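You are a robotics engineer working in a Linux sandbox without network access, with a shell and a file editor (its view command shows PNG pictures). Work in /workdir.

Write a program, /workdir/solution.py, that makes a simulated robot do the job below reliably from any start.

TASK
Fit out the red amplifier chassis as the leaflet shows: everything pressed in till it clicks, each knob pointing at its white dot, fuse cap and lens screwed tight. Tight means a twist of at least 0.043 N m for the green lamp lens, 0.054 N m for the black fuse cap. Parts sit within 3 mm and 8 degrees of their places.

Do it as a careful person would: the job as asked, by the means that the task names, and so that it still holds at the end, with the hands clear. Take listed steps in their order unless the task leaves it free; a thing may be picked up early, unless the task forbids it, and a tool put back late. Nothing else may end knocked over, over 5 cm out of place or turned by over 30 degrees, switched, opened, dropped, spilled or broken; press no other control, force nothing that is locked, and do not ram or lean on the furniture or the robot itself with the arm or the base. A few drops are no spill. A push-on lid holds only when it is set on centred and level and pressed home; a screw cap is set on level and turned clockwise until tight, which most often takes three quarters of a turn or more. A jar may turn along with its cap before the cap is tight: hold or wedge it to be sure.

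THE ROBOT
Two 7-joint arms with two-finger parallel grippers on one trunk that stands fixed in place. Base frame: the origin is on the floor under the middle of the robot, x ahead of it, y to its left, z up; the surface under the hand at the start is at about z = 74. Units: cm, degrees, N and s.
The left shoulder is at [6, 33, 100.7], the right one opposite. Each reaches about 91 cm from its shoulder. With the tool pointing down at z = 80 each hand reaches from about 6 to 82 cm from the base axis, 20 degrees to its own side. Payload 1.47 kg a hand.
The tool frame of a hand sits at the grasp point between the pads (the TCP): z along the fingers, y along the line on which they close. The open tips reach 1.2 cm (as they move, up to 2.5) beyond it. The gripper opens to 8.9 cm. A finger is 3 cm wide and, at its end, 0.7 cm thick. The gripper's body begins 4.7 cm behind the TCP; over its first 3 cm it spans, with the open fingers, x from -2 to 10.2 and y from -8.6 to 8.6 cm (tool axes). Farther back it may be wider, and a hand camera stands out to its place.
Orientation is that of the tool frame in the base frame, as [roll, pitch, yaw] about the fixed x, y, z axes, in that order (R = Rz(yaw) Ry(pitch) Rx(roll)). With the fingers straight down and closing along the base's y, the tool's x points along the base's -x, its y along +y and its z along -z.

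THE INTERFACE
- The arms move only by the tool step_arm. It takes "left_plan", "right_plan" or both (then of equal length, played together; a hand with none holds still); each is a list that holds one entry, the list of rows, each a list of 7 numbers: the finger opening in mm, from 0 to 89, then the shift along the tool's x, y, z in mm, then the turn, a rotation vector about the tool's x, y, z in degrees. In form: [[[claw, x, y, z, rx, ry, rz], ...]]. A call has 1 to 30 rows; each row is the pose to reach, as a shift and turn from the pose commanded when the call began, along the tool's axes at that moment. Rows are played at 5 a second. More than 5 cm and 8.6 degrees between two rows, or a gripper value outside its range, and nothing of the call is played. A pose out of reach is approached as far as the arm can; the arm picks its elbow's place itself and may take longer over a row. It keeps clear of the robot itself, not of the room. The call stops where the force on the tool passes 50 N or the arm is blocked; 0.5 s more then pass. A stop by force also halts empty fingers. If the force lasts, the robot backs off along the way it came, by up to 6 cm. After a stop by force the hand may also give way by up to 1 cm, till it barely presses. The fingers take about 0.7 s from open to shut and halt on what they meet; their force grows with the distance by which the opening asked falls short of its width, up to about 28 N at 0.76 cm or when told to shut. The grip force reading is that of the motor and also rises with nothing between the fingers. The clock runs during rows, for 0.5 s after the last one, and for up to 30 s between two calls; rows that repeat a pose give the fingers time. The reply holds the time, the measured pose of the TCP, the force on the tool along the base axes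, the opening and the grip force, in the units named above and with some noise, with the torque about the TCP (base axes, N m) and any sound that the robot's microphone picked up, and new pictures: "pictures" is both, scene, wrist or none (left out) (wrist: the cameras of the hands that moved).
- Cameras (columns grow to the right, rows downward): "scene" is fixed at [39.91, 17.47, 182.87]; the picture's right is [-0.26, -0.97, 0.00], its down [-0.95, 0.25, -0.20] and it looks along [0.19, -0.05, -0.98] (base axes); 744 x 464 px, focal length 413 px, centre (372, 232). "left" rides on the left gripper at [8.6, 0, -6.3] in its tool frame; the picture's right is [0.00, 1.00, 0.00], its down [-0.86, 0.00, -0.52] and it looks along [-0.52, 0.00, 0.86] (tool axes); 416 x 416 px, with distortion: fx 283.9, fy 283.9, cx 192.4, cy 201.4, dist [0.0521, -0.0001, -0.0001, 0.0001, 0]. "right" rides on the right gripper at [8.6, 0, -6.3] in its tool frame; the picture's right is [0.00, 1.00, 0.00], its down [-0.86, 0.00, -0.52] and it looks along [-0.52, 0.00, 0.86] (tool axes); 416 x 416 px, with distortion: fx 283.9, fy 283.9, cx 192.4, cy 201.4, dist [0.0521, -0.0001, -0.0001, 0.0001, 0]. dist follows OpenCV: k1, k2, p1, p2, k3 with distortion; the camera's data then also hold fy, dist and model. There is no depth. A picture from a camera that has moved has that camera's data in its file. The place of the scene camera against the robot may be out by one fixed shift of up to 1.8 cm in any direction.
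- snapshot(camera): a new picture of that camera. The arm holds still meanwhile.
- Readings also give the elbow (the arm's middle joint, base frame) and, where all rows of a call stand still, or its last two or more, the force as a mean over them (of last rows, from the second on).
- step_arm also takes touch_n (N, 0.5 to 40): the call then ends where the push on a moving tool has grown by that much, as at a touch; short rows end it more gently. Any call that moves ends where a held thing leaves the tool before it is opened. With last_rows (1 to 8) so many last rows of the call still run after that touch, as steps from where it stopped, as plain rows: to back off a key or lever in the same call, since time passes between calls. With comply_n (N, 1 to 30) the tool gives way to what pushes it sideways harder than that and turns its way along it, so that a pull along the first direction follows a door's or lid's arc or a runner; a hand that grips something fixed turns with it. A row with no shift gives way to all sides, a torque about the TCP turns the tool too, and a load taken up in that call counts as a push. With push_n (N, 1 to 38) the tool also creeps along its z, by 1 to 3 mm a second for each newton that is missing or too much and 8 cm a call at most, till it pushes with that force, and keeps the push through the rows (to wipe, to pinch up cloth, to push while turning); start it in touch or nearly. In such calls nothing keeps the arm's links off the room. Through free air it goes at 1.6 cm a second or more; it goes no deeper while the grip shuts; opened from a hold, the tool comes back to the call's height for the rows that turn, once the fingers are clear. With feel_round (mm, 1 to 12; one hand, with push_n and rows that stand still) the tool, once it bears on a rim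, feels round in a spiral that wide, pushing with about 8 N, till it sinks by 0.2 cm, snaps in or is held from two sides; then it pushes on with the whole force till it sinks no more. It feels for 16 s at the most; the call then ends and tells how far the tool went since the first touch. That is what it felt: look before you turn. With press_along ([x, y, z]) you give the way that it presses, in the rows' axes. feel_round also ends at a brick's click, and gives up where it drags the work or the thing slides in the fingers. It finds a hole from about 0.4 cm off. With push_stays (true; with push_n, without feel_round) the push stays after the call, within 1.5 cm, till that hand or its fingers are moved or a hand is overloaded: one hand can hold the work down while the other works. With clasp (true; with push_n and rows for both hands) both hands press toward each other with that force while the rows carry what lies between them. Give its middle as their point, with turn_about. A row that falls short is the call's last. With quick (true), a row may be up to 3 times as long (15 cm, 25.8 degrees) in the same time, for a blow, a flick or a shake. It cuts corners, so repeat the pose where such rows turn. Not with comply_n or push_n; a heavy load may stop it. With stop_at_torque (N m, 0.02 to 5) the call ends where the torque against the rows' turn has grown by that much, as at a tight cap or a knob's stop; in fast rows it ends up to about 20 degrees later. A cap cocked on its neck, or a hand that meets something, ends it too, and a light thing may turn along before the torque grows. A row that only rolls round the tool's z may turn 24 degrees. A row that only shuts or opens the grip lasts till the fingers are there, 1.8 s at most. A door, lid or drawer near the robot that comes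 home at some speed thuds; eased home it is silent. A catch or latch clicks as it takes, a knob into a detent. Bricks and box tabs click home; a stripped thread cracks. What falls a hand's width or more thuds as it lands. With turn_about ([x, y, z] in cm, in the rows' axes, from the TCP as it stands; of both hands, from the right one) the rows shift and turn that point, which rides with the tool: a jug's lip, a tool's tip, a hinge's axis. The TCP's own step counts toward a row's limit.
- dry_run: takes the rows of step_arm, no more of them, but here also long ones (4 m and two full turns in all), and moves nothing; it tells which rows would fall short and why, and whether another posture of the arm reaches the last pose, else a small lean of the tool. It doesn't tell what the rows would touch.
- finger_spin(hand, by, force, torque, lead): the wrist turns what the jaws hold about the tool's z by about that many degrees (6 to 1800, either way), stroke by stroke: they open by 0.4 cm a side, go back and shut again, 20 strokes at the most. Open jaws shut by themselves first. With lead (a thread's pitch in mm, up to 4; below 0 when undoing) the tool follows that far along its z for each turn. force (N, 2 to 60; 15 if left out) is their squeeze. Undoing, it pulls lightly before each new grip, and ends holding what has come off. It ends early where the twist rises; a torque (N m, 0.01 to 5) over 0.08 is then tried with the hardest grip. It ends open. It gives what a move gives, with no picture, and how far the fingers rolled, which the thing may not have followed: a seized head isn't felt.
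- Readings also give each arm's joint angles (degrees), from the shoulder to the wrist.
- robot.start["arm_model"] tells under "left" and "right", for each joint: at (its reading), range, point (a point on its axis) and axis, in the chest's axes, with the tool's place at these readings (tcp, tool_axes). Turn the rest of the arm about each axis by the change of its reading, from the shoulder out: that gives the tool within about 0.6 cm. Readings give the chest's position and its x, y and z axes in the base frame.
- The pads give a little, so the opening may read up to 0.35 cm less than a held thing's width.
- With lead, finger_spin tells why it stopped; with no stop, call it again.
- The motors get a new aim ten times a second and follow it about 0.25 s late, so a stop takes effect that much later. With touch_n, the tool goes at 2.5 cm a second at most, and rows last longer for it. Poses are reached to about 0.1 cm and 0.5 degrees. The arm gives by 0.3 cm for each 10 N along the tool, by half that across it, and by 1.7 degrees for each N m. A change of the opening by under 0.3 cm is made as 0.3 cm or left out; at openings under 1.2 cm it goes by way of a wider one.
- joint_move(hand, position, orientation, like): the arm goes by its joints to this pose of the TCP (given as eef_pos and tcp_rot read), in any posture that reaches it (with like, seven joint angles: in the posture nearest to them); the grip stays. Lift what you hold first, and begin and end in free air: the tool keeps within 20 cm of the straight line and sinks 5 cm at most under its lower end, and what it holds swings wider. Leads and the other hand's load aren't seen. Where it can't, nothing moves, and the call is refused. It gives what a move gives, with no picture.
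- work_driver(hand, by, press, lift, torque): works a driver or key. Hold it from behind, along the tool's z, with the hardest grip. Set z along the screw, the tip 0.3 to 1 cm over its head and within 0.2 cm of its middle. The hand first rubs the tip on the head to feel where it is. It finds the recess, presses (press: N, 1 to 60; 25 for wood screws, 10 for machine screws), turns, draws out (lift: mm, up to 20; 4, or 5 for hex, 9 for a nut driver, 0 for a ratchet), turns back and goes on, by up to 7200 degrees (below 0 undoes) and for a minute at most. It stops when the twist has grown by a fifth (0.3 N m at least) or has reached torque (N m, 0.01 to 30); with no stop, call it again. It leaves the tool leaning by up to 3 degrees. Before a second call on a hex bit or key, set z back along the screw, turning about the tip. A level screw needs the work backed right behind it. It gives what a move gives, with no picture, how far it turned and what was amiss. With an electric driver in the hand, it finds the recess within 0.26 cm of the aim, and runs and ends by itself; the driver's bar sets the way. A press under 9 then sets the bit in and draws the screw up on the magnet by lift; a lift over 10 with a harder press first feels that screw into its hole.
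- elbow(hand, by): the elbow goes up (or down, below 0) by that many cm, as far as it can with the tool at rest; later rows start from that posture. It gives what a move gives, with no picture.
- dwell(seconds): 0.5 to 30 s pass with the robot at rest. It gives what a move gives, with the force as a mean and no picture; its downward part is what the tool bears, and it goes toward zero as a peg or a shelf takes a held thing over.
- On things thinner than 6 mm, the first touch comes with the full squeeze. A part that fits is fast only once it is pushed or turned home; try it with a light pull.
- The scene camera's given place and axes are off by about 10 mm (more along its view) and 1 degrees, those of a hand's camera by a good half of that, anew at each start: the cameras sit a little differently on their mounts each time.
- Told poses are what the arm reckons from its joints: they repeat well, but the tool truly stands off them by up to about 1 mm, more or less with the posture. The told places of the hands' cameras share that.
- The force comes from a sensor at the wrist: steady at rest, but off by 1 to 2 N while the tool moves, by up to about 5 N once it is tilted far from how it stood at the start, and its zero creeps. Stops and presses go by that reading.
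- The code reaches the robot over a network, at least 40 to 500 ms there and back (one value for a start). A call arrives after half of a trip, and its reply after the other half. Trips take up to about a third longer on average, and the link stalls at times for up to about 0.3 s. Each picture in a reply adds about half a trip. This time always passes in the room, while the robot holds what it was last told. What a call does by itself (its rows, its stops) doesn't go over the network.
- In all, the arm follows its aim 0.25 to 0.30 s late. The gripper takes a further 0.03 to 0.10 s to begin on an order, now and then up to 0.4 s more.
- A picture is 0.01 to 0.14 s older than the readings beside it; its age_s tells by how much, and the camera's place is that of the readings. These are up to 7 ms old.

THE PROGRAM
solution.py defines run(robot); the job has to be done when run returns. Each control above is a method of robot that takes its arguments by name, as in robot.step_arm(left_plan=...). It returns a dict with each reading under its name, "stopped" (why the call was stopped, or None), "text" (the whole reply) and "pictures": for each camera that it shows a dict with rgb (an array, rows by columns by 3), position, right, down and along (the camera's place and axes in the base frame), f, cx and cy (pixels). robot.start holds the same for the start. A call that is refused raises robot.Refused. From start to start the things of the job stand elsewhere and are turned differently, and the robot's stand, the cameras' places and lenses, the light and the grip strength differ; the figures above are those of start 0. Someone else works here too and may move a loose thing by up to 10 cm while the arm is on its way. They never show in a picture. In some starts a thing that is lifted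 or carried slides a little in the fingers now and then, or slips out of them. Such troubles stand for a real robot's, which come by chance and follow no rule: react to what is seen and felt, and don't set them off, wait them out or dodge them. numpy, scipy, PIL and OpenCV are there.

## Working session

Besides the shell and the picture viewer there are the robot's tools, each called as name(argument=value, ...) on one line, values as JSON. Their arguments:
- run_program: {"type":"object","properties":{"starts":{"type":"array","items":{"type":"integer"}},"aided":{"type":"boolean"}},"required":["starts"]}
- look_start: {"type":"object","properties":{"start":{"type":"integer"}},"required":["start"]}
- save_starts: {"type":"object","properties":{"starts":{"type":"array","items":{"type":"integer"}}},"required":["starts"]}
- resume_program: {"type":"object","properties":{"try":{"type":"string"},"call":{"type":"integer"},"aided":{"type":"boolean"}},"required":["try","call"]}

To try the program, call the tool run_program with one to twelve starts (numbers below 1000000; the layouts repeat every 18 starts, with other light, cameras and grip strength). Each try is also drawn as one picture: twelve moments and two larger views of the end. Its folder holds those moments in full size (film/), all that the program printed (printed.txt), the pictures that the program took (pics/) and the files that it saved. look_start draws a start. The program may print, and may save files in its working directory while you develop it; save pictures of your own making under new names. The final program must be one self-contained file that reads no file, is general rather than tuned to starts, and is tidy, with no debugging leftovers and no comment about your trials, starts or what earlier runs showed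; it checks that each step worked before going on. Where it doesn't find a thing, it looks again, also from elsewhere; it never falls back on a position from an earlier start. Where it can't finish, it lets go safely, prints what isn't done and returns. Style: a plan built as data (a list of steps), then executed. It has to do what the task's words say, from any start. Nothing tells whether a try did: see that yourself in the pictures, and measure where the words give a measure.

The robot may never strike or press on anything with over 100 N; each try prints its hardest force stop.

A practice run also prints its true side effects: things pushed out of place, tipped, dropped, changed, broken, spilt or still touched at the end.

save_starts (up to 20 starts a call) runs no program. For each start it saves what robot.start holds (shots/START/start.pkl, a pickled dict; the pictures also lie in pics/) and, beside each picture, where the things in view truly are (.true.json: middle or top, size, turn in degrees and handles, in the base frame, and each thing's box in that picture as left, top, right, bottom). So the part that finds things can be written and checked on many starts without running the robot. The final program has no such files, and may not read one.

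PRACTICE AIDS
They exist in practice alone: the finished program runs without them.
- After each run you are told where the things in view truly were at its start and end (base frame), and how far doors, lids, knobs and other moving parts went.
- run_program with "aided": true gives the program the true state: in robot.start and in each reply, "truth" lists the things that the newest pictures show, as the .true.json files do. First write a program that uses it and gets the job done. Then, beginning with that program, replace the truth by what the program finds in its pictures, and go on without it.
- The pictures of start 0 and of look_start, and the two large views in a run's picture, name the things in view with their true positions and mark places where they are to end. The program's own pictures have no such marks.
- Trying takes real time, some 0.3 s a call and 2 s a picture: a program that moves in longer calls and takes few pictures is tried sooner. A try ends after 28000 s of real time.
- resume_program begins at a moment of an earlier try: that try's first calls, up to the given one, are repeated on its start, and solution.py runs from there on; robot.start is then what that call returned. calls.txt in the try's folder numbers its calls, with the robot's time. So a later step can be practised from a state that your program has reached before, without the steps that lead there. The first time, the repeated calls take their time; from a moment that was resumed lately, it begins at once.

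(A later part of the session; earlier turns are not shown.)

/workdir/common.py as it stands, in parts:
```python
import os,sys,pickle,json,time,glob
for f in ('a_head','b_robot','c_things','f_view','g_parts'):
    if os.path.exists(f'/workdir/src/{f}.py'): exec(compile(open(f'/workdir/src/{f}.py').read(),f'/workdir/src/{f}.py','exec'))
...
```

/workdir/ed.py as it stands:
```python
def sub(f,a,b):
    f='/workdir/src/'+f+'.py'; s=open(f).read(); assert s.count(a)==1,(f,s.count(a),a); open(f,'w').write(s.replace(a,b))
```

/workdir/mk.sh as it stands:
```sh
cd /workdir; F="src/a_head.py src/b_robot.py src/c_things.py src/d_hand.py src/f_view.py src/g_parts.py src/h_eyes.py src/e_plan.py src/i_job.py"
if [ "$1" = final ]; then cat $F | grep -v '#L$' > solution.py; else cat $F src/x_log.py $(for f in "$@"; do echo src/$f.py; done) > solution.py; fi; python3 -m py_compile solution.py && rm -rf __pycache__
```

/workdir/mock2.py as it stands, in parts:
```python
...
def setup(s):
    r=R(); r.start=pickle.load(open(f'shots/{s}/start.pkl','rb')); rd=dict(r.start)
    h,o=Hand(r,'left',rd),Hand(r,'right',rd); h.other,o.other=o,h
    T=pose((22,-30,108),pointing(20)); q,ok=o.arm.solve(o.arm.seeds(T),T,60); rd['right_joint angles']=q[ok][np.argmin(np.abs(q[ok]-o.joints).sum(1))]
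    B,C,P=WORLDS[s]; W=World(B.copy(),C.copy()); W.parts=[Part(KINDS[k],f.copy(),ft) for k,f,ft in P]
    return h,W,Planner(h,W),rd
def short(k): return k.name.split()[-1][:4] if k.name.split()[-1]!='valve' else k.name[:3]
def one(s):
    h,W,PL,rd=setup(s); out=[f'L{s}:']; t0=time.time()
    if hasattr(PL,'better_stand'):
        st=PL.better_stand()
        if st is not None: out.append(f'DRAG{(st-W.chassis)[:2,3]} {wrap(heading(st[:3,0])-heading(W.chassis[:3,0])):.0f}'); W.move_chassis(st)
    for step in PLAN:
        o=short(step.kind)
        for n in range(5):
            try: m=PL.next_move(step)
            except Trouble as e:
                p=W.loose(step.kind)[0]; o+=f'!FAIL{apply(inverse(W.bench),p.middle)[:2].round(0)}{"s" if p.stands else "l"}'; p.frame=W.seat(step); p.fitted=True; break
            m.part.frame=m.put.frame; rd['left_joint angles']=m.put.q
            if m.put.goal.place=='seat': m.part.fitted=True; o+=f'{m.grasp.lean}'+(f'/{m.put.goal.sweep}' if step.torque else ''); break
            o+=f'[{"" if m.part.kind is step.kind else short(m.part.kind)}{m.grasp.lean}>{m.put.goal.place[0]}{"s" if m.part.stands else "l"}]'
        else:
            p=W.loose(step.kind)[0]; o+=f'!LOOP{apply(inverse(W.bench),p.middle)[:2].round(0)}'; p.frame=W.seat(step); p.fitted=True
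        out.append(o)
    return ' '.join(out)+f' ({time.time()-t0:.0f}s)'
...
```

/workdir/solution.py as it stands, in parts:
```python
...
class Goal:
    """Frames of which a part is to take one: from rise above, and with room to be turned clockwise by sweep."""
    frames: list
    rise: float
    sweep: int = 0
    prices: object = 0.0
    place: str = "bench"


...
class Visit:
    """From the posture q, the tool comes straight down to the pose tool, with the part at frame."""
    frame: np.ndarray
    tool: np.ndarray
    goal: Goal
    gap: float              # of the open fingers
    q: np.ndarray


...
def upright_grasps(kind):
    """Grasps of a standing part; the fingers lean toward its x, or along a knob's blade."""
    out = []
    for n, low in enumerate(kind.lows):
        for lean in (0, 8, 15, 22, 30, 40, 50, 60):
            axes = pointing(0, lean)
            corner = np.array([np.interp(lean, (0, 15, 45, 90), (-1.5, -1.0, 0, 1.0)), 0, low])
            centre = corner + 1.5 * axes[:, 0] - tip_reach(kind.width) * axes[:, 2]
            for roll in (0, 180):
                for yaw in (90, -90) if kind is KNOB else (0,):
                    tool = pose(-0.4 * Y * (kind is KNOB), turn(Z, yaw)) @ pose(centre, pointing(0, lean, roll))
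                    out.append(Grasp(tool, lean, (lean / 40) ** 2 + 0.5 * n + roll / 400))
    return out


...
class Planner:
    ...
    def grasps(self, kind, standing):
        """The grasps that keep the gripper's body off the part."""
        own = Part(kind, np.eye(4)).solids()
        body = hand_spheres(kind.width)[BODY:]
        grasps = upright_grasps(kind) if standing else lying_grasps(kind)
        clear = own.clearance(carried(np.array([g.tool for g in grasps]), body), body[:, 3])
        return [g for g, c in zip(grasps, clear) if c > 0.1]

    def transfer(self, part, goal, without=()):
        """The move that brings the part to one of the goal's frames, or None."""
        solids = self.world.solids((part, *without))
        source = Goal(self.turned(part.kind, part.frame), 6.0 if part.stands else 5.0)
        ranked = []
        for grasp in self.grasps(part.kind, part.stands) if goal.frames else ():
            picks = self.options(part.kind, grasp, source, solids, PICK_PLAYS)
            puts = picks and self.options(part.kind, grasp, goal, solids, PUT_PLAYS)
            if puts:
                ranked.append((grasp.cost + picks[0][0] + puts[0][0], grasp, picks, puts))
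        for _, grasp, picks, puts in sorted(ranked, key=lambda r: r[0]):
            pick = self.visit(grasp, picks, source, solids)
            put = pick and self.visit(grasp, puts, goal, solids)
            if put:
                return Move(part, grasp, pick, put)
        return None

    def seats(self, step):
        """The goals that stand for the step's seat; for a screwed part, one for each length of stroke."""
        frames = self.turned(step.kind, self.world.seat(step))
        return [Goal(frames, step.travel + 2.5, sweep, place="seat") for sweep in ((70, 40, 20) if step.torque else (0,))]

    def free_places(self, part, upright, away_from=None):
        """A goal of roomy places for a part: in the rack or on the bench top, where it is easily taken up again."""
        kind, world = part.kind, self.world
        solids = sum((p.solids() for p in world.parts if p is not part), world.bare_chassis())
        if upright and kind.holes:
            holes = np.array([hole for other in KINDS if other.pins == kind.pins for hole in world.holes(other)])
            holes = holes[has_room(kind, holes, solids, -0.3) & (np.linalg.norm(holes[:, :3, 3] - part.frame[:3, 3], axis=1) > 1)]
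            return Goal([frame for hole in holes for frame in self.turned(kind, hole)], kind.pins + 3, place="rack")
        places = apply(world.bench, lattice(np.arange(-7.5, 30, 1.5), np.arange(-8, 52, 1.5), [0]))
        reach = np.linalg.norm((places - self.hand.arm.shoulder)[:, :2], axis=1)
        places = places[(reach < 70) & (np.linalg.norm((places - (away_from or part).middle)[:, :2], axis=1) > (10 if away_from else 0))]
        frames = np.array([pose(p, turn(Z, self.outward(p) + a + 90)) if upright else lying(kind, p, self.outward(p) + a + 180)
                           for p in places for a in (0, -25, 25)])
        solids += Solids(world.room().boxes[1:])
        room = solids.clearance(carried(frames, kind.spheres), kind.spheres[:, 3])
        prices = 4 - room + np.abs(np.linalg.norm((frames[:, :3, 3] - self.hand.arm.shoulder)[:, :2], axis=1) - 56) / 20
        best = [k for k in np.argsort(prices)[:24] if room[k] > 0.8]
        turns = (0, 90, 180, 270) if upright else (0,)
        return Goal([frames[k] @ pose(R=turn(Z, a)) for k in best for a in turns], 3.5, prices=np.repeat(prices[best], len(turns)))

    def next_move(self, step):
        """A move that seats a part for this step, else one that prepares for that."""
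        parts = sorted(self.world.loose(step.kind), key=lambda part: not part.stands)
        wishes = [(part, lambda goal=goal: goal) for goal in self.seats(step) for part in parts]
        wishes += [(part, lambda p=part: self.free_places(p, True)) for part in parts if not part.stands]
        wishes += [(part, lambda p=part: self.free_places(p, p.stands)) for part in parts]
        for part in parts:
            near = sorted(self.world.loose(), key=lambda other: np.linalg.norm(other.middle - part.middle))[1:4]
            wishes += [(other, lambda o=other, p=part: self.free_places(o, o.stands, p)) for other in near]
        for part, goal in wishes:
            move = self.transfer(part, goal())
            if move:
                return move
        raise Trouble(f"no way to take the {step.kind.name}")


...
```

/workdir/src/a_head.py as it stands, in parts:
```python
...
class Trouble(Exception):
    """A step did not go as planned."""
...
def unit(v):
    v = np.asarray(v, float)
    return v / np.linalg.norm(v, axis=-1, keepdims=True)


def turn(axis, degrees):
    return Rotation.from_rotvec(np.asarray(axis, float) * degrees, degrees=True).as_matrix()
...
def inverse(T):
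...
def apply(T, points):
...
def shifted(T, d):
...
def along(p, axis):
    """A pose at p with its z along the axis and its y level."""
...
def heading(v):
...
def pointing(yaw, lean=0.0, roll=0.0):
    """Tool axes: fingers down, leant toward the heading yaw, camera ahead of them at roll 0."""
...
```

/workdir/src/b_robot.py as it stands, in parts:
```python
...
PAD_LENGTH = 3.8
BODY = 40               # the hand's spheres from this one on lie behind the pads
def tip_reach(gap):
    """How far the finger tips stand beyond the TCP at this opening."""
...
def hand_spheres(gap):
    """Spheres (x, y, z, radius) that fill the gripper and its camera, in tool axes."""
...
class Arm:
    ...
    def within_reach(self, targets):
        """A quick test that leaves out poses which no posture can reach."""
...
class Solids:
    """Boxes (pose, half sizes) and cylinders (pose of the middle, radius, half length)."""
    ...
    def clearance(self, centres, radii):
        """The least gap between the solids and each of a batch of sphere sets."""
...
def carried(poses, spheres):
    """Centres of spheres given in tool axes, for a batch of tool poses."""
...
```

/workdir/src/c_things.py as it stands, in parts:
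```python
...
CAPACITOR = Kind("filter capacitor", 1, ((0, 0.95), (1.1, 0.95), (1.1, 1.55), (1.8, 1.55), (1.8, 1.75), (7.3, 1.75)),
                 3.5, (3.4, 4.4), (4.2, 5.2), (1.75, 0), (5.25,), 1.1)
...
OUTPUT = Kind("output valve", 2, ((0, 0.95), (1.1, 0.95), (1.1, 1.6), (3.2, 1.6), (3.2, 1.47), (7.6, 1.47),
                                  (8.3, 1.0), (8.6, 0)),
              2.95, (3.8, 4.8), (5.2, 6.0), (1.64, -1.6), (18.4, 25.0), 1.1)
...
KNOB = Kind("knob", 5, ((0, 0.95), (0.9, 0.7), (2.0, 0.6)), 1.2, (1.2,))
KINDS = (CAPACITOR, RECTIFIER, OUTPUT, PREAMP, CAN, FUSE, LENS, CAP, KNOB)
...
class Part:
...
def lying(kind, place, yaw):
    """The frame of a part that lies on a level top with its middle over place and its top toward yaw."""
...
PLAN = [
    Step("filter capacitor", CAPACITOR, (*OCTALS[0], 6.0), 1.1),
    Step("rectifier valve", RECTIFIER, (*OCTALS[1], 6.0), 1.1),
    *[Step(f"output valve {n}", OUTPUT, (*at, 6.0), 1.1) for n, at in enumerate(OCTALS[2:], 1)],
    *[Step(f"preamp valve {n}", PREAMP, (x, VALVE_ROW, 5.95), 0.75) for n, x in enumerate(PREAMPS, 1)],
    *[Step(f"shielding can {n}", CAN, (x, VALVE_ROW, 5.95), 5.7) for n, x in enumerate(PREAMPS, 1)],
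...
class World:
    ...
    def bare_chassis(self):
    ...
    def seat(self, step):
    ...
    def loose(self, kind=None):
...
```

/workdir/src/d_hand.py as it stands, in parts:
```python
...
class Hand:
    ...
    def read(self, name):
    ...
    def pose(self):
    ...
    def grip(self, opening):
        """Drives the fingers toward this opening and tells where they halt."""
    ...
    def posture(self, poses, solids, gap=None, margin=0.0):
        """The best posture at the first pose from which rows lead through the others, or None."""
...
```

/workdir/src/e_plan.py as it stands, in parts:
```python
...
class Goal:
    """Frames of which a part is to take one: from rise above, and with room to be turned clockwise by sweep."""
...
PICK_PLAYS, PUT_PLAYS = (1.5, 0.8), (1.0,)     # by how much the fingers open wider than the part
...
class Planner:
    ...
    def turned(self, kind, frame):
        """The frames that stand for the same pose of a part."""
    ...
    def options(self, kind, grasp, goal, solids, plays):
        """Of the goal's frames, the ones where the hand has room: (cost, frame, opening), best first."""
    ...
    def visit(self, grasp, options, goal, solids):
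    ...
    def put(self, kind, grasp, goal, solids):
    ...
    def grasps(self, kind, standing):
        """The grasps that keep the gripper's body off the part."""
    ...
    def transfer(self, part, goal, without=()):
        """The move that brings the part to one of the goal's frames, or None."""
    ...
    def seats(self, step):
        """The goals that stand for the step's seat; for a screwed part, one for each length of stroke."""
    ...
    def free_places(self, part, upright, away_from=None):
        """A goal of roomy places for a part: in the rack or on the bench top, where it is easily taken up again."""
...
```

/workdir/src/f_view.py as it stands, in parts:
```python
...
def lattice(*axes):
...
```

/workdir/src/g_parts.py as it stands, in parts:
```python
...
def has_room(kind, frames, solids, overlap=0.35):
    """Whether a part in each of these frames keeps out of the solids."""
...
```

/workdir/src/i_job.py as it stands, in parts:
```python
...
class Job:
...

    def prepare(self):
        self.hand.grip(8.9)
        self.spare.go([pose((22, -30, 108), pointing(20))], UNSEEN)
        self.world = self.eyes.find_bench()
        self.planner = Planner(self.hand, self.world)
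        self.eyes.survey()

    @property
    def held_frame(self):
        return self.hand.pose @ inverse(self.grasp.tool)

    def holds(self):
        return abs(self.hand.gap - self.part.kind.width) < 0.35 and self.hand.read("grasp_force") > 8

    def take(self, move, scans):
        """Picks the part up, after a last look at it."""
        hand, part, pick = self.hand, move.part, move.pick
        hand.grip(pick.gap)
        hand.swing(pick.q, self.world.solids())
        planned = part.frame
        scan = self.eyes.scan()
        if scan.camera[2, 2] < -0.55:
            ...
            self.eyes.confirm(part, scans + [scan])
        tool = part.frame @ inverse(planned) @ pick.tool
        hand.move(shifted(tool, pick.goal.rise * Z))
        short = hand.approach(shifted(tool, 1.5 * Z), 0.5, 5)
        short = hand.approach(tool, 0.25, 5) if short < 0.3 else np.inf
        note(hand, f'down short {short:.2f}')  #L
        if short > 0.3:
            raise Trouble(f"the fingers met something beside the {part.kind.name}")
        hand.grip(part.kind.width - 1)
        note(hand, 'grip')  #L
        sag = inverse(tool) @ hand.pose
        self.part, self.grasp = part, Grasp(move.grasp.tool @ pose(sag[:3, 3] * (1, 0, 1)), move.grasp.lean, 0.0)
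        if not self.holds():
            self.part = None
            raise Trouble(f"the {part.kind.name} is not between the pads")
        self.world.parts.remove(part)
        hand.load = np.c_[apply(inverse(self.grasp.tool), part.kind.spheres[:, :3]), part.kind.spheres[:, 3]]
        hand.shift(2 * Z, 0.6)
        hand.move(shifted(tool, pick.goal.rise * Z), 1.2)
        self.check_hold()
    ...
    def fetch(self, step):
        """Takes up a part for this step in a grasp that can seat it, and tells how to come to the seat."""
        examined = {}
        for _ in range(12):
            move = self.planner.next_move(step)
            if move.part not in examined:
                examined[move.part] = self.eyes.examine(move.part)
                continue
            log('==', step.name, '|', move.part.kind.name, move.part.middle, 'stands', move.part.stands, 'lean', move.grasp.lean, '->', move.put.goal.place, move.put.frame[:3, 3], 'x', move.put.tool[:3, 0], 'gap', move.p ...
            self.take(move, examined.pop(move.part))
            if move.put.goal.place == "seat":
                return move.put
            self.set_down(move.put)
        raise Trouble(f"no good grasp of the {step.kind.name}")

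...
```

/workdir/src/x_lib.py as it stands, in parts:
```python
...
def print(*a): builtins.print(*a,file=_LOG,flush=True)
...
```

View /workdir/pics/m.png

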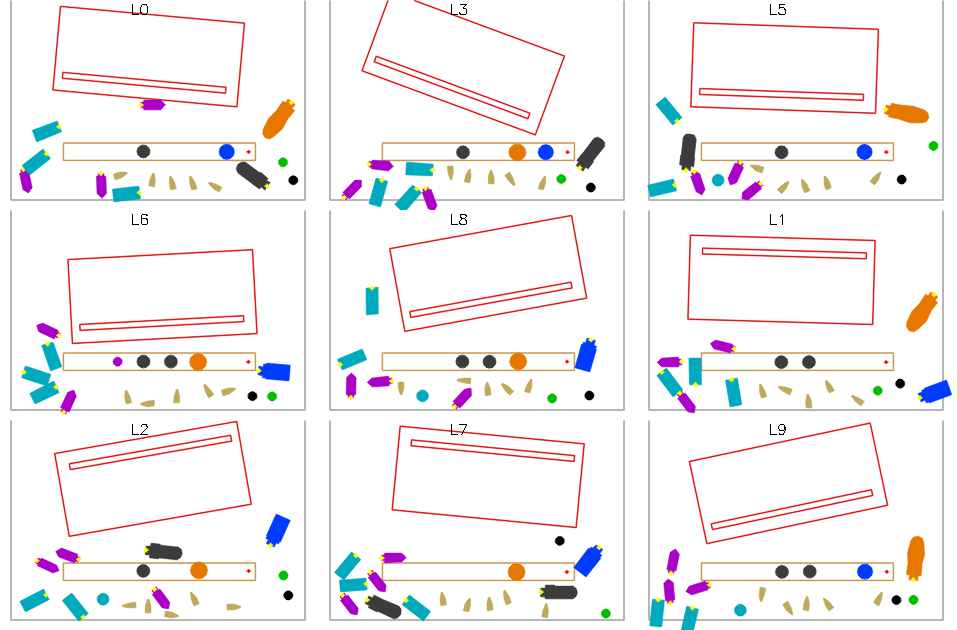

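```bash
cd /workdir; cat > dbg.py <<'E'
from mock2 import *
def advance(s,n):
    h,W,PL,rd=setup(s)
    for step in PLAN[:n]:
        p=sorted(W.loose(step.kind),key=lambda p:not p.stands)[0]; p.frame=W.seat(step); p.fitted=True
    return h,W,PL,rd
def why(PL,part,goal):
    solids=PL.world.solids((part,)); source=Goal(PL.turned(part.kind,part.frame),5.0); out=[]
    for g in PL.grasps(part.kind,part.stands):
        a=PL.options(part.kind,g,source,solids,PICK_PLAYS); b=PL.options(part.kind,g,goal,solids,PUT_PLAYS) if goal.frames else []
        out.append(f"{g.lean}:{len(a)}{'+' if a and PL.visit(g,a,source,solids) else ''}/{len(b)}{'+' if b and PL.visit(g,b,goal,solids) else ''}")
    print(*out)
if __name__=='__main__':
    h,W,PL,rd=advance(3,3); p=W.loose(OUTPUT)[0]; m=PL.transfer(p,PL.free_places(p,False)); p.frame=m.put.frame; print(apply(inverse(W.bench),p.middle),p.frame[:3,2])
    why(PL,p,PL.seats(PLAN[3])[0]); why(PL,p,PL.free_places(p,True))
    h,W,PL,rd=advance(1,0); p=W.loose(CAPACITOR)[0]; why(PL,p,PL.free_places(p,False))
E
OMP_NUM_THREADS=1 python3 dbg.py
```

```text
[ 6.   49.    1.52] [-0.98  0.21 -0.03]
30:0/9+ 30:0/8+ 38:0/6+ 38:0/6+ 45:0/6+ 45:0/6+ 52:0/6+ 52:0/5+ 58:0/6+ 58:0/2+ 64:0/6+ 64:0/0 72:1/6+ 72:1/0 90:1+/0 90:1+/0 105:1+/0 105:1+/0 120:1+/0 120:0/0 135:0/0 135:0/0 30:0/11+ 30:0/10+ 38:0/10+ 38:0/9+ 45:0/7+ 45:0/7+ 52:0/6+ 52:0/6+ 58:0/6+ 58:0/5+ 64:0/6+ 64:0/0 72:1/6+ 72:1/0 90:1+/0 90:1+/0 105:1+/0 105:1+/0 120:1+/0 120:0/0 135:0/0 135:0/0
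30:0/91+ 30:0/68+ 38:0/81+ 38:0/62+ 45:0/71+ 45:0/58+ 52:0/62+ 52:0/29+ 58:0/57+ 58:0/8+ 64:0/56+ 64:0/0 72:1/48+ 72:1/0 90:1+/0 90:1+/0 105:1+/0 105:1+/0 120:1+/0 120:0/0 135:0/0 135:0/0 30:0/91+ 30:0/81+ 38:0/81+ 38:0/62+ 45:0/72+ 45:0/60+ 52:0/66+ 52:0/48+ 58:0/59+ 58:0/26+ 64:0/57+ 64:0/0 72:1/55+ 72:1/0 90:1+/0 90:1+/0 105:1+/0 105:1+/0 120:1+/0 120:0/0 135:0/0 135:0/0
30:0/3+ 30:0/6+ 38:0/3+ 38:0/15+ 45:0/4+ 45:0/21+ 52:0/9+ 52:0/21+ 58:0/17+ 58:0/21+ 64:0/21+ 64:0/21+ 72:0/17+ 72:0/13+ 90:0/8+ 90:0/2+ 105:0/3+ 105:0/2+ 120:0/0 120:1+/0 135:0/0 135:0/0 30:0/3+ 30:0/6+ 38:0/4+ 38:0/15+ 45:0/4+ 45:0/21+ 52:0/10+ 52:0/21+ 58:0/18+ 58:0/21+ 64:0/21+ 64:0/21+ 72:0/21+ 72:0/18+ 90:0/14+ 90:0/7+ 105:0/4+ 105:0/2+ 120:0/0 120:0/0 135:0/0 135:0/0
```

```bash
cd /workdir; cat > src/e_plan.py <<'E'


# ---------------------------------------------------------------- planning grasps

@dataclass(eq=False)
class Grasp:
    tool: np.ndarray        # in the part's frame
    width: float            # between the pads
    cost: float = 0.0
    firm: bool = True       # fit to stand the part up or to press it home


@dataclass
class Goal:
    """Frames of which a part is to take one: from rise above, and with room to be turned clockwise by sweep."""
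    frames: list
    rise: float
    sweep: int = 0
    prices: object = 0.0
    place: str = "bench"


@dataclass
class Visit:
    """From the posture q, the tool comes straight down to the pose tool, with the part at frame."""
    frame: np.ndarray
    tool: np.ndarray
    goal: Goal
    gap: float              # of the open fingers
    q: np.ndarray


@dataclass
class Move:
    part: Part
    grasp: Grasp
    pick: Visit
    put: Visit


PICK_PLAYS, PUT_PLAYS = (1.5, 0.8), (1.0,)     # by how much the fingers open wider than the part


def upright_grasps(kind):
    """Grasps of a standing part; the fingers lean toward its x, or along a knob's blade."""
    out = []
    for n, low in enumerate(kind.lows):
        for lean in (0, 8, 15, 22, 30, 40, 50, 60):
            axes = pointing(0, lean)
            corner = np.array([np.interp(lean, (0, 15, 45, 90), (-1.5, -1.0, 0, 1.0)), 0, low])
            centre = corner + 1.5 * axes[:, 0] - tip_reach(kind.width) * axes[:, 2]
            for roll in (0, 180):
                for yaw in (90, -90) if kind is KNOB else (0,):
                    tool = pose(-0.4 * Y * (kind is KNOB), turn(Z, yaw)) @ pose(centre, pointing(0, lean, roll))
                    out.append(Grasp(tool, kind.width, (lean / 40) ** 2 + 0.5 * n + roll / 400))
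    return out


def lying_grasp(kind, middle, depth, lean, roll):
    """A grasp across a lying part, whose x points down, with the pads' lowest corner by depth under its axis."""
    axes, tip = pointing(0, lean), tip_reach(kind.width)
    centre = max(depth, 0.2) * X - 1.5 * np.sign(axes[0, 0]) * axes[:, 0] - tip * axes[:, 2]
    heights = np.linspace(-6, 6, 241)
    x, _, z = ((np.outer(heights, Z) - centre) @ axes).T
    on_pad = (np.abs(x) < 1.5) & (np.abs(z - tip + PAD_LENGTH / 2) < PAD_LENGTH / 2)
    return pose(centre + (min(depth - 0.2, 0), 0, middle - heights[on_pad].mean()), pointing(0, lean, roll))


def lying_grasps(kind):
    """Grasps of a lying part: deep ones across it, and for tight places shallow ones and ones from end to end."""
    out = []
    height, slope = kind.rest
    spare = min(0.25, kind.width / 4)
    for n, middle in enumerate(kind.middles):
        deepest = height + middle * np.sin(np.radians(slope)) - spare
        for depth in [deepest] + [d for d in (0.75, 0.3, -0.15) if d < deepest - 0.25 and (d > 0 or height > 1.5)]:
            for lean in (30, 38, 45, 52, 58, 64, 72, 90, 105, 120, 135) if depth > 0 else (90,):
                cost = abs(lean - 45) / 40 + 0.5 * n + 2 * (deepest - depth) + 2 * (depth < 0)
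                out += [Grasp(lying_grasp(kind, middle, depth, lean, roll), kind.width, cost, depth >= min(deepest, 0.7))
                        for roll in (0, 180)]
    if kind.length < 7.5:
        for depth, aside, roll in lattice((height - spare, min(0.45, height - spare)), (0, -0.9, 0.9), (0, 180)):
            centre = (depth - tip_reach(kind.length), aside, kind.length / 2)
            out.append(Grasp(pose(centre, np.c_[Y, Z, X] @ turn(Z, roll)), kind.length, 3 + abs(aside) - depth, False))
    return out


class Planner:
    def __init__(self, hand, world):
        self.hand, self.world = hand, world

    def outward(self, place):
        return heading(place - self.hand.arm.shoulder)

    def alike(self, kind, frame, rise, **more):
        """The goal of all frames that stand for this pose of a part."""
        z = frame[:3, 2]
        if kind is KNOB:
            return Goal([frame], rise, **more)
        if abs(z[2]) > 0.8:
            yaws = self.outward(frame[:3, 3]) + np.arange(0, 360, 15)
            return Goal([along(frame[:3, 3], z) @ pose(R=turn(Z, yaw)) for yaw in yaws], rise, **more)
        x, tilts = unit(z * z[2] - Z), np.array([0, -8, 8, -16, 16, -25, 25])
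        frames = [pose(frame[:3, 3], np.c_[x, np.cross(z, x), z] @ turn(Z, tilt)) for tilt in tilts]
        return Goal(frames, rise, prices=np.abs(tilts) / 15, **more)

    def options(self, kind, grasps, goal, solids, plays):
        """For each grasp, the goal's frames where the hand has room: (cost, frame, opening), best first."""
        count = len(goal.frames)
        frames, holds = np.tile(goal.frames, (len(grasps), 1, 1)), np.repeat([g.tool for g in grasps], count, 0)
        tools, widths = frames @ holds, np.repeat([g.width for g in grasps], count)
        cost, gaps = np.full(len(tools), np.inf), np.zeros(len(tools))
        for width in set(widths):
            for n, play in enumerate(plays):
                opening = min(max(width, kind.girth) + play, 8.9)
                stations = [(opening, lift, 0) for lift in np.r_[0, 0.7, 1.5:goal.rise:1.5, goal.rise]] + [(width, 0, 0)]
                stations += [(opening, 0, angle) for angle in range(10, goal.sweep + 1, 10)]
                fine = np.flatnonzero(self.hand.arm.within_reach(tools) & (widths == width) & np.isinf(cost))
                for gap, lift, angle in stations:
                    spheres = hand_spheres(gap)
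                    spheres[:BODY, 3] -= 0.3
                    at = pose(lift * Z) @ frames[fine] @ pose(R=turn(Z, -angle)) @ holds[fine]
                    fine = fine[solids.clearance(carried(at, spheres), spheres[:, 3]) > 0.35]
                cost[fine], gaps[fine] = 0.6 * n, opening
        out = unit((frames[:, :3, 3] - self.hand.arm.shoulder) * (1, 1, 0))
        x, _, z = (out[:, None] @ tools[:, :3, :3])[:, 0].T
        cost += 0.5 * (1 - x) + 1.5 * (np.hypot(*tools[:, :2, 2].T) - z)
        cost, gaps = cost.reshape(-1, count) + goal.prices, gaps.reshape(-1, count)
        return [[(c[k], goal.frames[k], g[k]) for k in np.argsort(c) if np.isfinite(c[k])] for c, g in zip(cost, gaps)]

    def visit(self, grasp, options, goal, solids):
        for _, frame, gap in options[:4] + options[4::len(options) // 5 + 1]:
            tool = frame @ grasp.tool
            poses = [shifted(tool, h * Z) for h in np.linspace(goal.rise, -0.4, int(goal.rise / 2) + 2)]
            poses += [frame @ pose(R=turn(Z, -angle)) @ grasp.tool for angle in range(10, goal.sweep + 1, 10)]
            q = self.hand.posture(poses, solids, gap)
            if q is not None:
                return Visit(frame, tool, goal, gap, q)
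        return None

    def put(self, kind, grasp, goal, solids):
        return goal.frames and self.visit(grasp, self.options(kind, [grasp], goal, solids, PUT_PLAYS)[0], goal, solids)

    def grasps(self, kind, standing):
        """The grasps that keep the gripper's body off the part."""
        own = Part(kind, np.eye(4)).solids()
        grasps = upright_grasps(kind) if standing else lying_grasps(kind)
        bodies = np.array([apply(g.tool, hand_spheres(g.width)[BODY:, :3]) for g in grasps])
        return [g for g, room in zip(grasps, own.clearance(bodies, hand_spheres(2)[BODY:, 3])) if room > 0.1]

    def transfer(self, part, goal, without=()):
        """The move that brings the part to one of the goal's frames, or None."""
        if not goal.frames:
            return None
        kind, solids = part.kind, self.world.solids((part, *without))
        source = self.alike(kind, part.frame, 6.0 if part.stands else 5.0)
        grasps = [g for g in self.grasps(kind, part.stands) if g.firm or goal.frames[0][2, 2] < 0.8]
        picks = {g: found for g, found in zip(grasps, self.options(kind, grasps, source, solids, PICK_PLAYS)) if found}
        grasps = sorted(picks, key=lambda g: g.cost + picks[g][0][0])
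        for batch in (grasps[n:n + 24] for n in range(0, len(grasps), 24)):
            puts = {g: found for g, found in zip(batch, self.options(kind, batch, goal, solids, PUT_PLAYS)) if found}
            for grasp in sorted(puts, key=lambda g: g.cost + picks[g][0][0] + puts[g][0][0]):
                pick = self.visit(grasp, picks[grasp], source, solids)
                put = pick and self.visit(grasp, puts[grasp], goal, solids)
                if put:
                    return Move(part, grasp, pick, put)
        return None

    def seats(self, step):
        """The goals that stand for the step's seat; for a screwed part, one for each length of stroke."""
        return [self.alike(step.kind, self.world.seat(step), step.travel + 2.5, sweep=sweep, place="seat")
                for sweep in ((70, 40, 20) if step.torque else (0,))]

    def free_places(self, part, upright, away_from=None):
        """A goal of roomy places for a part: in the rack or on the bench top, where it is easily taken up again."""
        kind, world, shoulder = part.kind, self.world, self.hand.arm.shoulder
        solids = sum((p.solids() for p in world.parts if p is not part), world.bare_chassis())
        if upright and kind.holes:
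            holes = np.array([hole for other in KINDS if other.pins == kind.pins for hole in world.holes(other)])
            holes = holes[has_room(kind, holes, solids, -0.3) & (np.linalg.norm(holes[:, :3, 3] - part.frame[:3, 3], axis=1) > 1)]
            return Goal([frame for hole in holes for frame in self.alike(kind, hole, 0).frames], kind.pins + 3, place="rack")
        places = apply(world.bench, lattice(np.arange(-7.5, 30, 1.5), np.arange(-8, 52, 1.5), [0]))
        places = places[np.linalg.norm((places - shoulder)[:, :2], axis=1) < 70]
        places = places[np.linalg.norm((places - (away_from or part).middle)[:, :2], axis=1) > (12 if away_from else 2)]
        solids += Solids(world.room().boxes[1:])
        frames, prices = [], []
        for yaw in range(-180, 180, 30):
            rests = np.array([pose(p, turn(Z, self.outward(p) + yaw + 90)) if upright else lying(kind, p, self.outward(p) + yaw + 180)
                              for p in places])
            room = solids.clearance(carried(rests, kind.spheres), kind.spheres[:, 3])
            price = np.where(room > 0.8, 4 - room + np.abs(np.linalg.norm((places - shoulder)[:, :2], axis=1) - 56) / 20, np.inf)
            if not upright:
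                spheres = hand_spheres(kind.girth + 1.5)
                for lean in (38, 58):
                    tools = rests @ lying_grasp(kind, kind.middles[0], 0.5, lean, 0)
                    price += 1.5 * (solids.clearance(carried(tools, spheres), spheres[:, 3]) < 0.5)
            price += abs(np.sin(np.radians(yaw))) if kind is KNOB else 0 if upright else abs(yaw) / 25
            for _ in range(10):
                best = np.argmin(price)
                if np.isfinite(price[best]):
                    frames.append(rests[best])
                    prices.append(price[best])
                    price[np.linalg.norm(places - places[best], axis=1) < 2.5] = np.inf
        return Goal(frames, 3.5, prices=np.array(prices))

    def way_on(self, part, step, without=()):
        """A move that stands the part up, or else lays it where it is easier to take."""
        upright = self.free_places(part, True)
        move = self.transfer(part, upright, without)
        return move or (not part.stands and self.transfer(part, self.free_places(part, False), without))

    def next_move(self, step):
        """A move that seats a part for this step, else one that prepares for that."""
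        parts = sorted(self.world.loose(step.kind), key=lambda part: not part.stands)
        for moves in ((self.transfer(part, goal) for goal in self.seats(step) for part in parts),
                      (self.way_on(part, step) for part in parts), (self.make_room(part, step) for part in parts)):
            move = next(filter(None, moves), None)
            if move:
                return move
        raise Trouble(f"no way to take the {step.kind.name}")

    def make_room(self, part, step):
        """A move that takes away a neighbour which hinders the part."""
        gaps = {other: other.solids().clearance(carried(part.frame[None], part.kind.spheres), part.kind.spheres[:, 3])[0]
                for other in self.world.loose() if other is not part}
        near = [other for other in sorted(gaps, key=gaps.get) if gaps[other] < 3.9]
        culprits = [other for other in near if self.way_on(part, step, [other])]
        for other in culprits + [other for other in near if other not in culprits]:
            move = self.transfer(other, self.free_places(other, other.stands, part))
            if move:
                return move
        return None
E
python3 - <<'E'
from ed import sub
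sub('c_things','''    @property
    def spheres(self):''','''    @property
    def girth(self):
        """The width that open fingers have to pass."""
        return max(self.width, 2 * max(r for z, r in self.outline if z > min(self.lows)))

    @property
    def spheres(self):''')
sub('i_job','abs(self.hand.gap - self.part.kind.width) < 0.35','abs(self.hand.gap - self.grasp.width) < 0.35')
sub('i_job','        hand.grip(part.kind.width - 1)\n','        hand.grip(move.grasp.width - 1)\n')
sub('i_job','(1, 0, 1)), move.grasp.lean, 0.0)','(1, 0, 1)), move.grasp.width)')
sub('i_job',"'lean', move.grasp.lean,","gtag(move),")
s=open('/workdir/src/x_log.py').read()
G='''def gtag(m):
    g=m.grasp; t=np.degrees(np.arcsin(m.pick.frame[2,1]))
    return ('E' if g.width!=m.part.kind.width else f"{np.degrees(np.arccos(-g.tool[2,2])):.0f}"+('' if g.firm else 'w'))+(f't{t:.0f}' if abs(t)>3 else '')
'''
open('/workdir/src/x_log.py','w').write(s+G)
s=open('/workdir/mock2.py').read().replace('{m.grasp.lean}','{gtag(m)}').replace('def short(k)',G+'def short(k)'); open('/workdir/mock2.py','w').write(s)
E
OMP_NUM_THREADS=1 timeout 570 python3 mock2.py 0 3 5 6 8 1
```

```text
L0: capa40 rec45 out15 out58 pre45t8 pre[45wt-25>bl]45 pre[Et8>bl]45 can52 can[90t-16>bs]8 can[90>bs]8 fuse0 lens22/70 cap50/70 knob0 knob0 knob0 knob0 knob0 (8s)
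L3: capa50 rec8 out8 out[90>bl]45 pre64 pre45 pre[E>bl]45 can45 can45 can[E>bl]45 fuse0 lens15/70 cap8/70 knob8 knob8 knob0 knob0 knob0 (7s)
L5: capa15 rec[90t8>bl]45 out8 out58t-8 pre64 pre45t8 pre[105>bl]45 can0 can[120>bl]45 can[105>bl]45 fuse0 lens50/70 cap8/70 knob0 knob0 knob0 knob15 knob0 (8s)
L6: capa[105>bl]45 rec30 out22 out15 pre8 pre64 pre[90>bl]45 can52 can45t8 can[90>bs]15 fuse15 lens15/70 cap22/70 knob0 knob0 knob0 knob0 knob0 (6s)
L8: capa45t-16 rec30 out22 out15 pre64 pre[90>bl]45 pre[90wt16>bl]45 can8 can64t8 can52 fuse15 lens15/70 cap15/70 knob0 knob0 knob0 knob0 knob0 (7s)
L1: capa[120>bl]45 rec45 out0 out0 pre38 pre[120wt25>bl]45 pre[Et-8>bl]45 can38 can30 can[Et8>bl]45 fuse8 lens15/20 cap8/20 knob22 knob15 knob15 knob15 knob15 (8s)
```

```bash
cd /workdir; sh mk.sh; OMP_NUM_THREADS=1 timeout 570 python3 mock2.py 2 7 9 16
```

```text
L2: capa[120>bl]72 rec15 out22 out[72wt-8>bl]45 pre[45>rs][0>rs][0>rs][0>rs][0>rs]!LOOP[ 0. 31.] pre[45>rs]40 pre!FAIL[ 4. 43.]l can50 can[105>bs]40 can64 fuse!FAIL[ 0. -0.]s lens[15>bs][0>bs][0>bs][0>bs][0>bs]!LOOP[ 2. 49.] cap[40>bs][8>bs][0>bs][0>bs][8>bs]!LOOP[-3. 49.] knob[0>bs][15>bs][0>bs][15>bs][0>bs]!LOOP[-2. 50.] knob[0>bs][8>bs][0>bs][8>bs][0>bs]!LOOP[-2. 50.] knob[0>bs][8>bs][0>bs][8>bs][0>bs]!LOOP[-2. 50.] knob[0>bs][8>bs][0>bs][8>bs][0>bs]!LOOP[-2. 50.] knob[0>bs][8>bs][0>bs][8>bs][0>bs]!LOOP[-2. 50.] (24s)
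L7: capa45 rec15 out45 out72 pre58 pre[E>bl]45 pre[E>bl]45 can30 can[105wt-25>bl]30 can[105t-8>bs]22 fuse!FAIL[-0.  0.]s lens[30>bs][0>bs][0>bs][0>bs][0>bs]!LOOP[ 3. 49.] cap[0>bs][0>bs][0>bs][0>bs][0>bs]!LOOP[ 3. 49.] knob[0>bs][0>bs][0>bs][0>bs][0>bs]!LOOP[ 3. 49.] knob[0>bs][0>bs][0>bs][0>bs][0>bs]!LOOP[ 3. 49.] knob[0>bs][0>bs][0>bs][0>bs][0>bs]!LOOP[ 3. 49.] knob[0>bs][0>bs][0>bs][0>bs][0>bs]!LOOP[ 3. 49.] knob30 (22s)
L9: capa30 rec[105>bl]52 out40 out30 pre64t8 pre[90wt16>bl]45 pre[90w>bl]45 can15 can45t-8 can!FAIL[-10.  55.]l fuse30 lens30/70 cap50/70 knob0 knob0 knob0 knob8 knob15 (7s)
L16: capa90 rec58 out15 out52t16 pre30 pre45 pre[E>bl]45 can[72t16>bs]30 can[90>bs]30 can72 fuse!FAIL[-0.  0.]s lens[0>bs][0>bs][0>bs][0>bs][0>bs]!LOOP[ 2. 49.] cap[0>bs][8>bs][15>bs][8>bs][15>bs]!LOOP[-8. -4.] knob[0>bs][0>bs][0>bs][0>bs][0>bs]!LOOP[ 2. 49.] knob[0>bs][0>bs][0>bs][0>bs][0>bs]!LOOP[ 2. 49.] knob[0>bs][0>bs][0>bs][0>bs][0>bs]!LOOP[ 2. 49.] knob[0>bs][0>bs][0>bs][0>bs][0>bs]!LOOP[ 2. 49.] knob[15>bs][0>bs][0>bs][0>bs][0>bs]!LOOP[ 2. 49.] (25s)
```

run_program(starts=[18,24], aided=true)

```text
start 18: the program ran to its end; ended at 786 s after 555 calls; force stops 0; side effects: none; picture: runs/021_start18/film.png
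truly, at the start (base frame, cm): red amplifier chassis middle [75.2, 15.7, 79.5], turned -95.0 degrees; white cartridge fuse middle [52.5, -8.0, 75.6], turned -90.0 degrees; small preamp valve middle [63.6, 14.7, 75.0], turned -90.0 degrees; silver shielding can middle [50.0, 42.4, 75.3], turned 128.0 degrees; small preamp valve middle [44.4, 27.0, 75.0], turned -178.0 degrees; silver shielding can middle [42.4, 21.0, 75.3], turned -83.0 degrees; small preamp valve middle [45.4, 44.9, 75.0], turned -167.0 degrees; silver shielding can middle [57.3, 39.9, 75.3], turned 111.0 degrees; black-based output valve middle [52.5, 17.0, 78.8], turned -90.0 degrees; black-based output valve middle [46.9, -8.9, 75.5], turned 138.0 degrees; tan-based rectifier valve middle [60.1, -15.2, 75.8], turned -113.0 degrees; blue filter capacitor middle [52.5, -2.8, 78.1], turned -90.0 degrees; cream pointer knob middle [46.8, 22.4, 75.0], turned -161.0 degrees; cream pointer knob middle [45.8, 14.8, 75.0], turned -97.0 degrees; cream pointer knob middle [45.0, 10.2, 75.0], turned -77.0 degrees; cream pointer knob middle [45.1, 5.4, 75.0], turned -72.0 degrees
truly, at the end (base frame, cm): red amplifier chassis middle [75.2, 15.7, 79.5], turned -95.0 degrees; small preamp valve middle [63.6, 14.7, 75.0], turned -90.0 degrees; silver shielding can middle [50.3, 42.6, 75.3], turned 39.0 degrees; small preamp valve middle [77.3, 33.6, 82.8], turned 170.0 degrees; silver shielding can middle [42.4, 21.0, 75.3], turned -83.0 degrees; small preamp valve middle [76.8, 27.4, 82.8], turned -172.0 degrees; silver shielding can middle [57.3, 39.9, 75.3], turned 111.0 degrees; black-based output valve middle [74.9, 6.2, 84.3], turned -93.0 degrees; black-based output valve middle [75.7, 13.9,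 84.4], turned 154.0 degrees; tan-based rectifier valve middle [74.3, -1.8, 85.2], turned 138.0 degrees; blue filter capacitor middle [83.5, 31.5, 83.7], turned -51.0 degrees; cream pointer knob middle [46.8, 22.4, 75.0], turned -161.0 degrees; cream pointer knob middle [45.8, 14.8, 75.0], turned -97.0 degrees; cream pointer knob middle [45.0, 10.2, 75.0], turned -77.0 degrees; cream pointer knob middle [45.1, 5.4, 75.0], turned -72.0 degrees; cream pointer knob middle [44.2, 0.1, 75.0], turned -30.0 degrees
Stopped: the preamp valve is not where it was. Not done: preamp valve 3, shielding can 1, shielding can 2, shielding can 3, fuse, lamp lens, fuse cap, knob 1, knob 2, knob 3, knob 4, knob 5.

start 24: the program ran to its end; ended at 1675 s after 974 calls; force stops 0; side effects: none; picture: runs/021_start24/film.png
truly, at the start (base frame, cm): red amplifier chassis middle [78.1, 12.4, 79.5], turned -87.0 degrees; white cartridge fuse middle [62.5, -8.0, 75.6], turned -90.0 degrees; small preamp valve middle [69.9, 39.7, 75.0], turned 66.0 degrees; silver shielding can middle [63.8, 38.8, 75.3], turned 19.0 degrees; small preamp valve middle [53.1, 34.7, 75.0], turned -24.0 degrees; silver shielding can middle [59.1, 42.5, 75.3], turned -15.0 degrees; small preamp valve middle [62.5, 23.1, 77.7], turned -90.0 degrees; silver shielding can middle [55.1, 40.5, 75.3], turned -156.0 degrees; black-based output valve middle [62.5, 17.0, 78.8], turned -90.0 degrees; black-based output valve middle [62.5, 10.4, 78.8], turned -90.0 degrees; tan-based rectifier valve middle [62.5, 3.8, 79.7], turned -90.0 degrees; blue filter capacitor middle [60.1, -14.1, 75.7], turned 85.0 degrees; cream pointer knob middle [54.1, 20.8, 75.0], turned -77.0 degrees; cream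 pointer knob middle [52.5, 16.0, 75.0], turned 2.0 degrees; cream pointer knob middle [55.6, 1.7, 75.0], turned -59.0 degrees; cream pointer knob middle [54.3, 9.0, 75.0], turned -92.0 degrees
truly, at the end (base frame, cm): red amplifier chassis middle [78.1, 12.4, 79.5], turned -87.0 degrees; silver shielding can middle [78.0, 24.2, 83.2], turned 159.0 degrees; silver shielding can middle [77.7, 30.4, 83.2], turned 176.0 degrees; silver shielding can middle [78.3, 18.0, 83.1], turned -104.0 degrees; black-based output valve middle [78.7, 10.4, 84.3], turned -91.0 degrees; black-based output valve middle [79.1, 3.0, 84.3], turned -91.0 degrees; tan-based rectifier valve middle [79.6, -5.1, 85.2], turned -74.0 degrees; blue filter capacitor middle [84.1, 29.0, 83.9], turned 170.0 degrees; cream pointer knob middle [72.1, 8.2, 81.1], turned -87.0 degrees; cream pointer knob middle [71.6, 19.4, 81.1], turned -88.0 degrees; cream pointer knob middle [71.3, 25.0, 81.1], turned -87.0 degrees; cream pointer knob middle [71.9, 13.8, 81.1], turned -88.0 degrees; cream pointer knob middle [71.0, 30.6, 81.1], turned -87.0 degrees; green lamp lens middle [72.3, 1.1, 81.2], turned 85.0 degrees; black fuse cap middle [72.6, -5.4, 82.2], turned -5.0 degrees
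```

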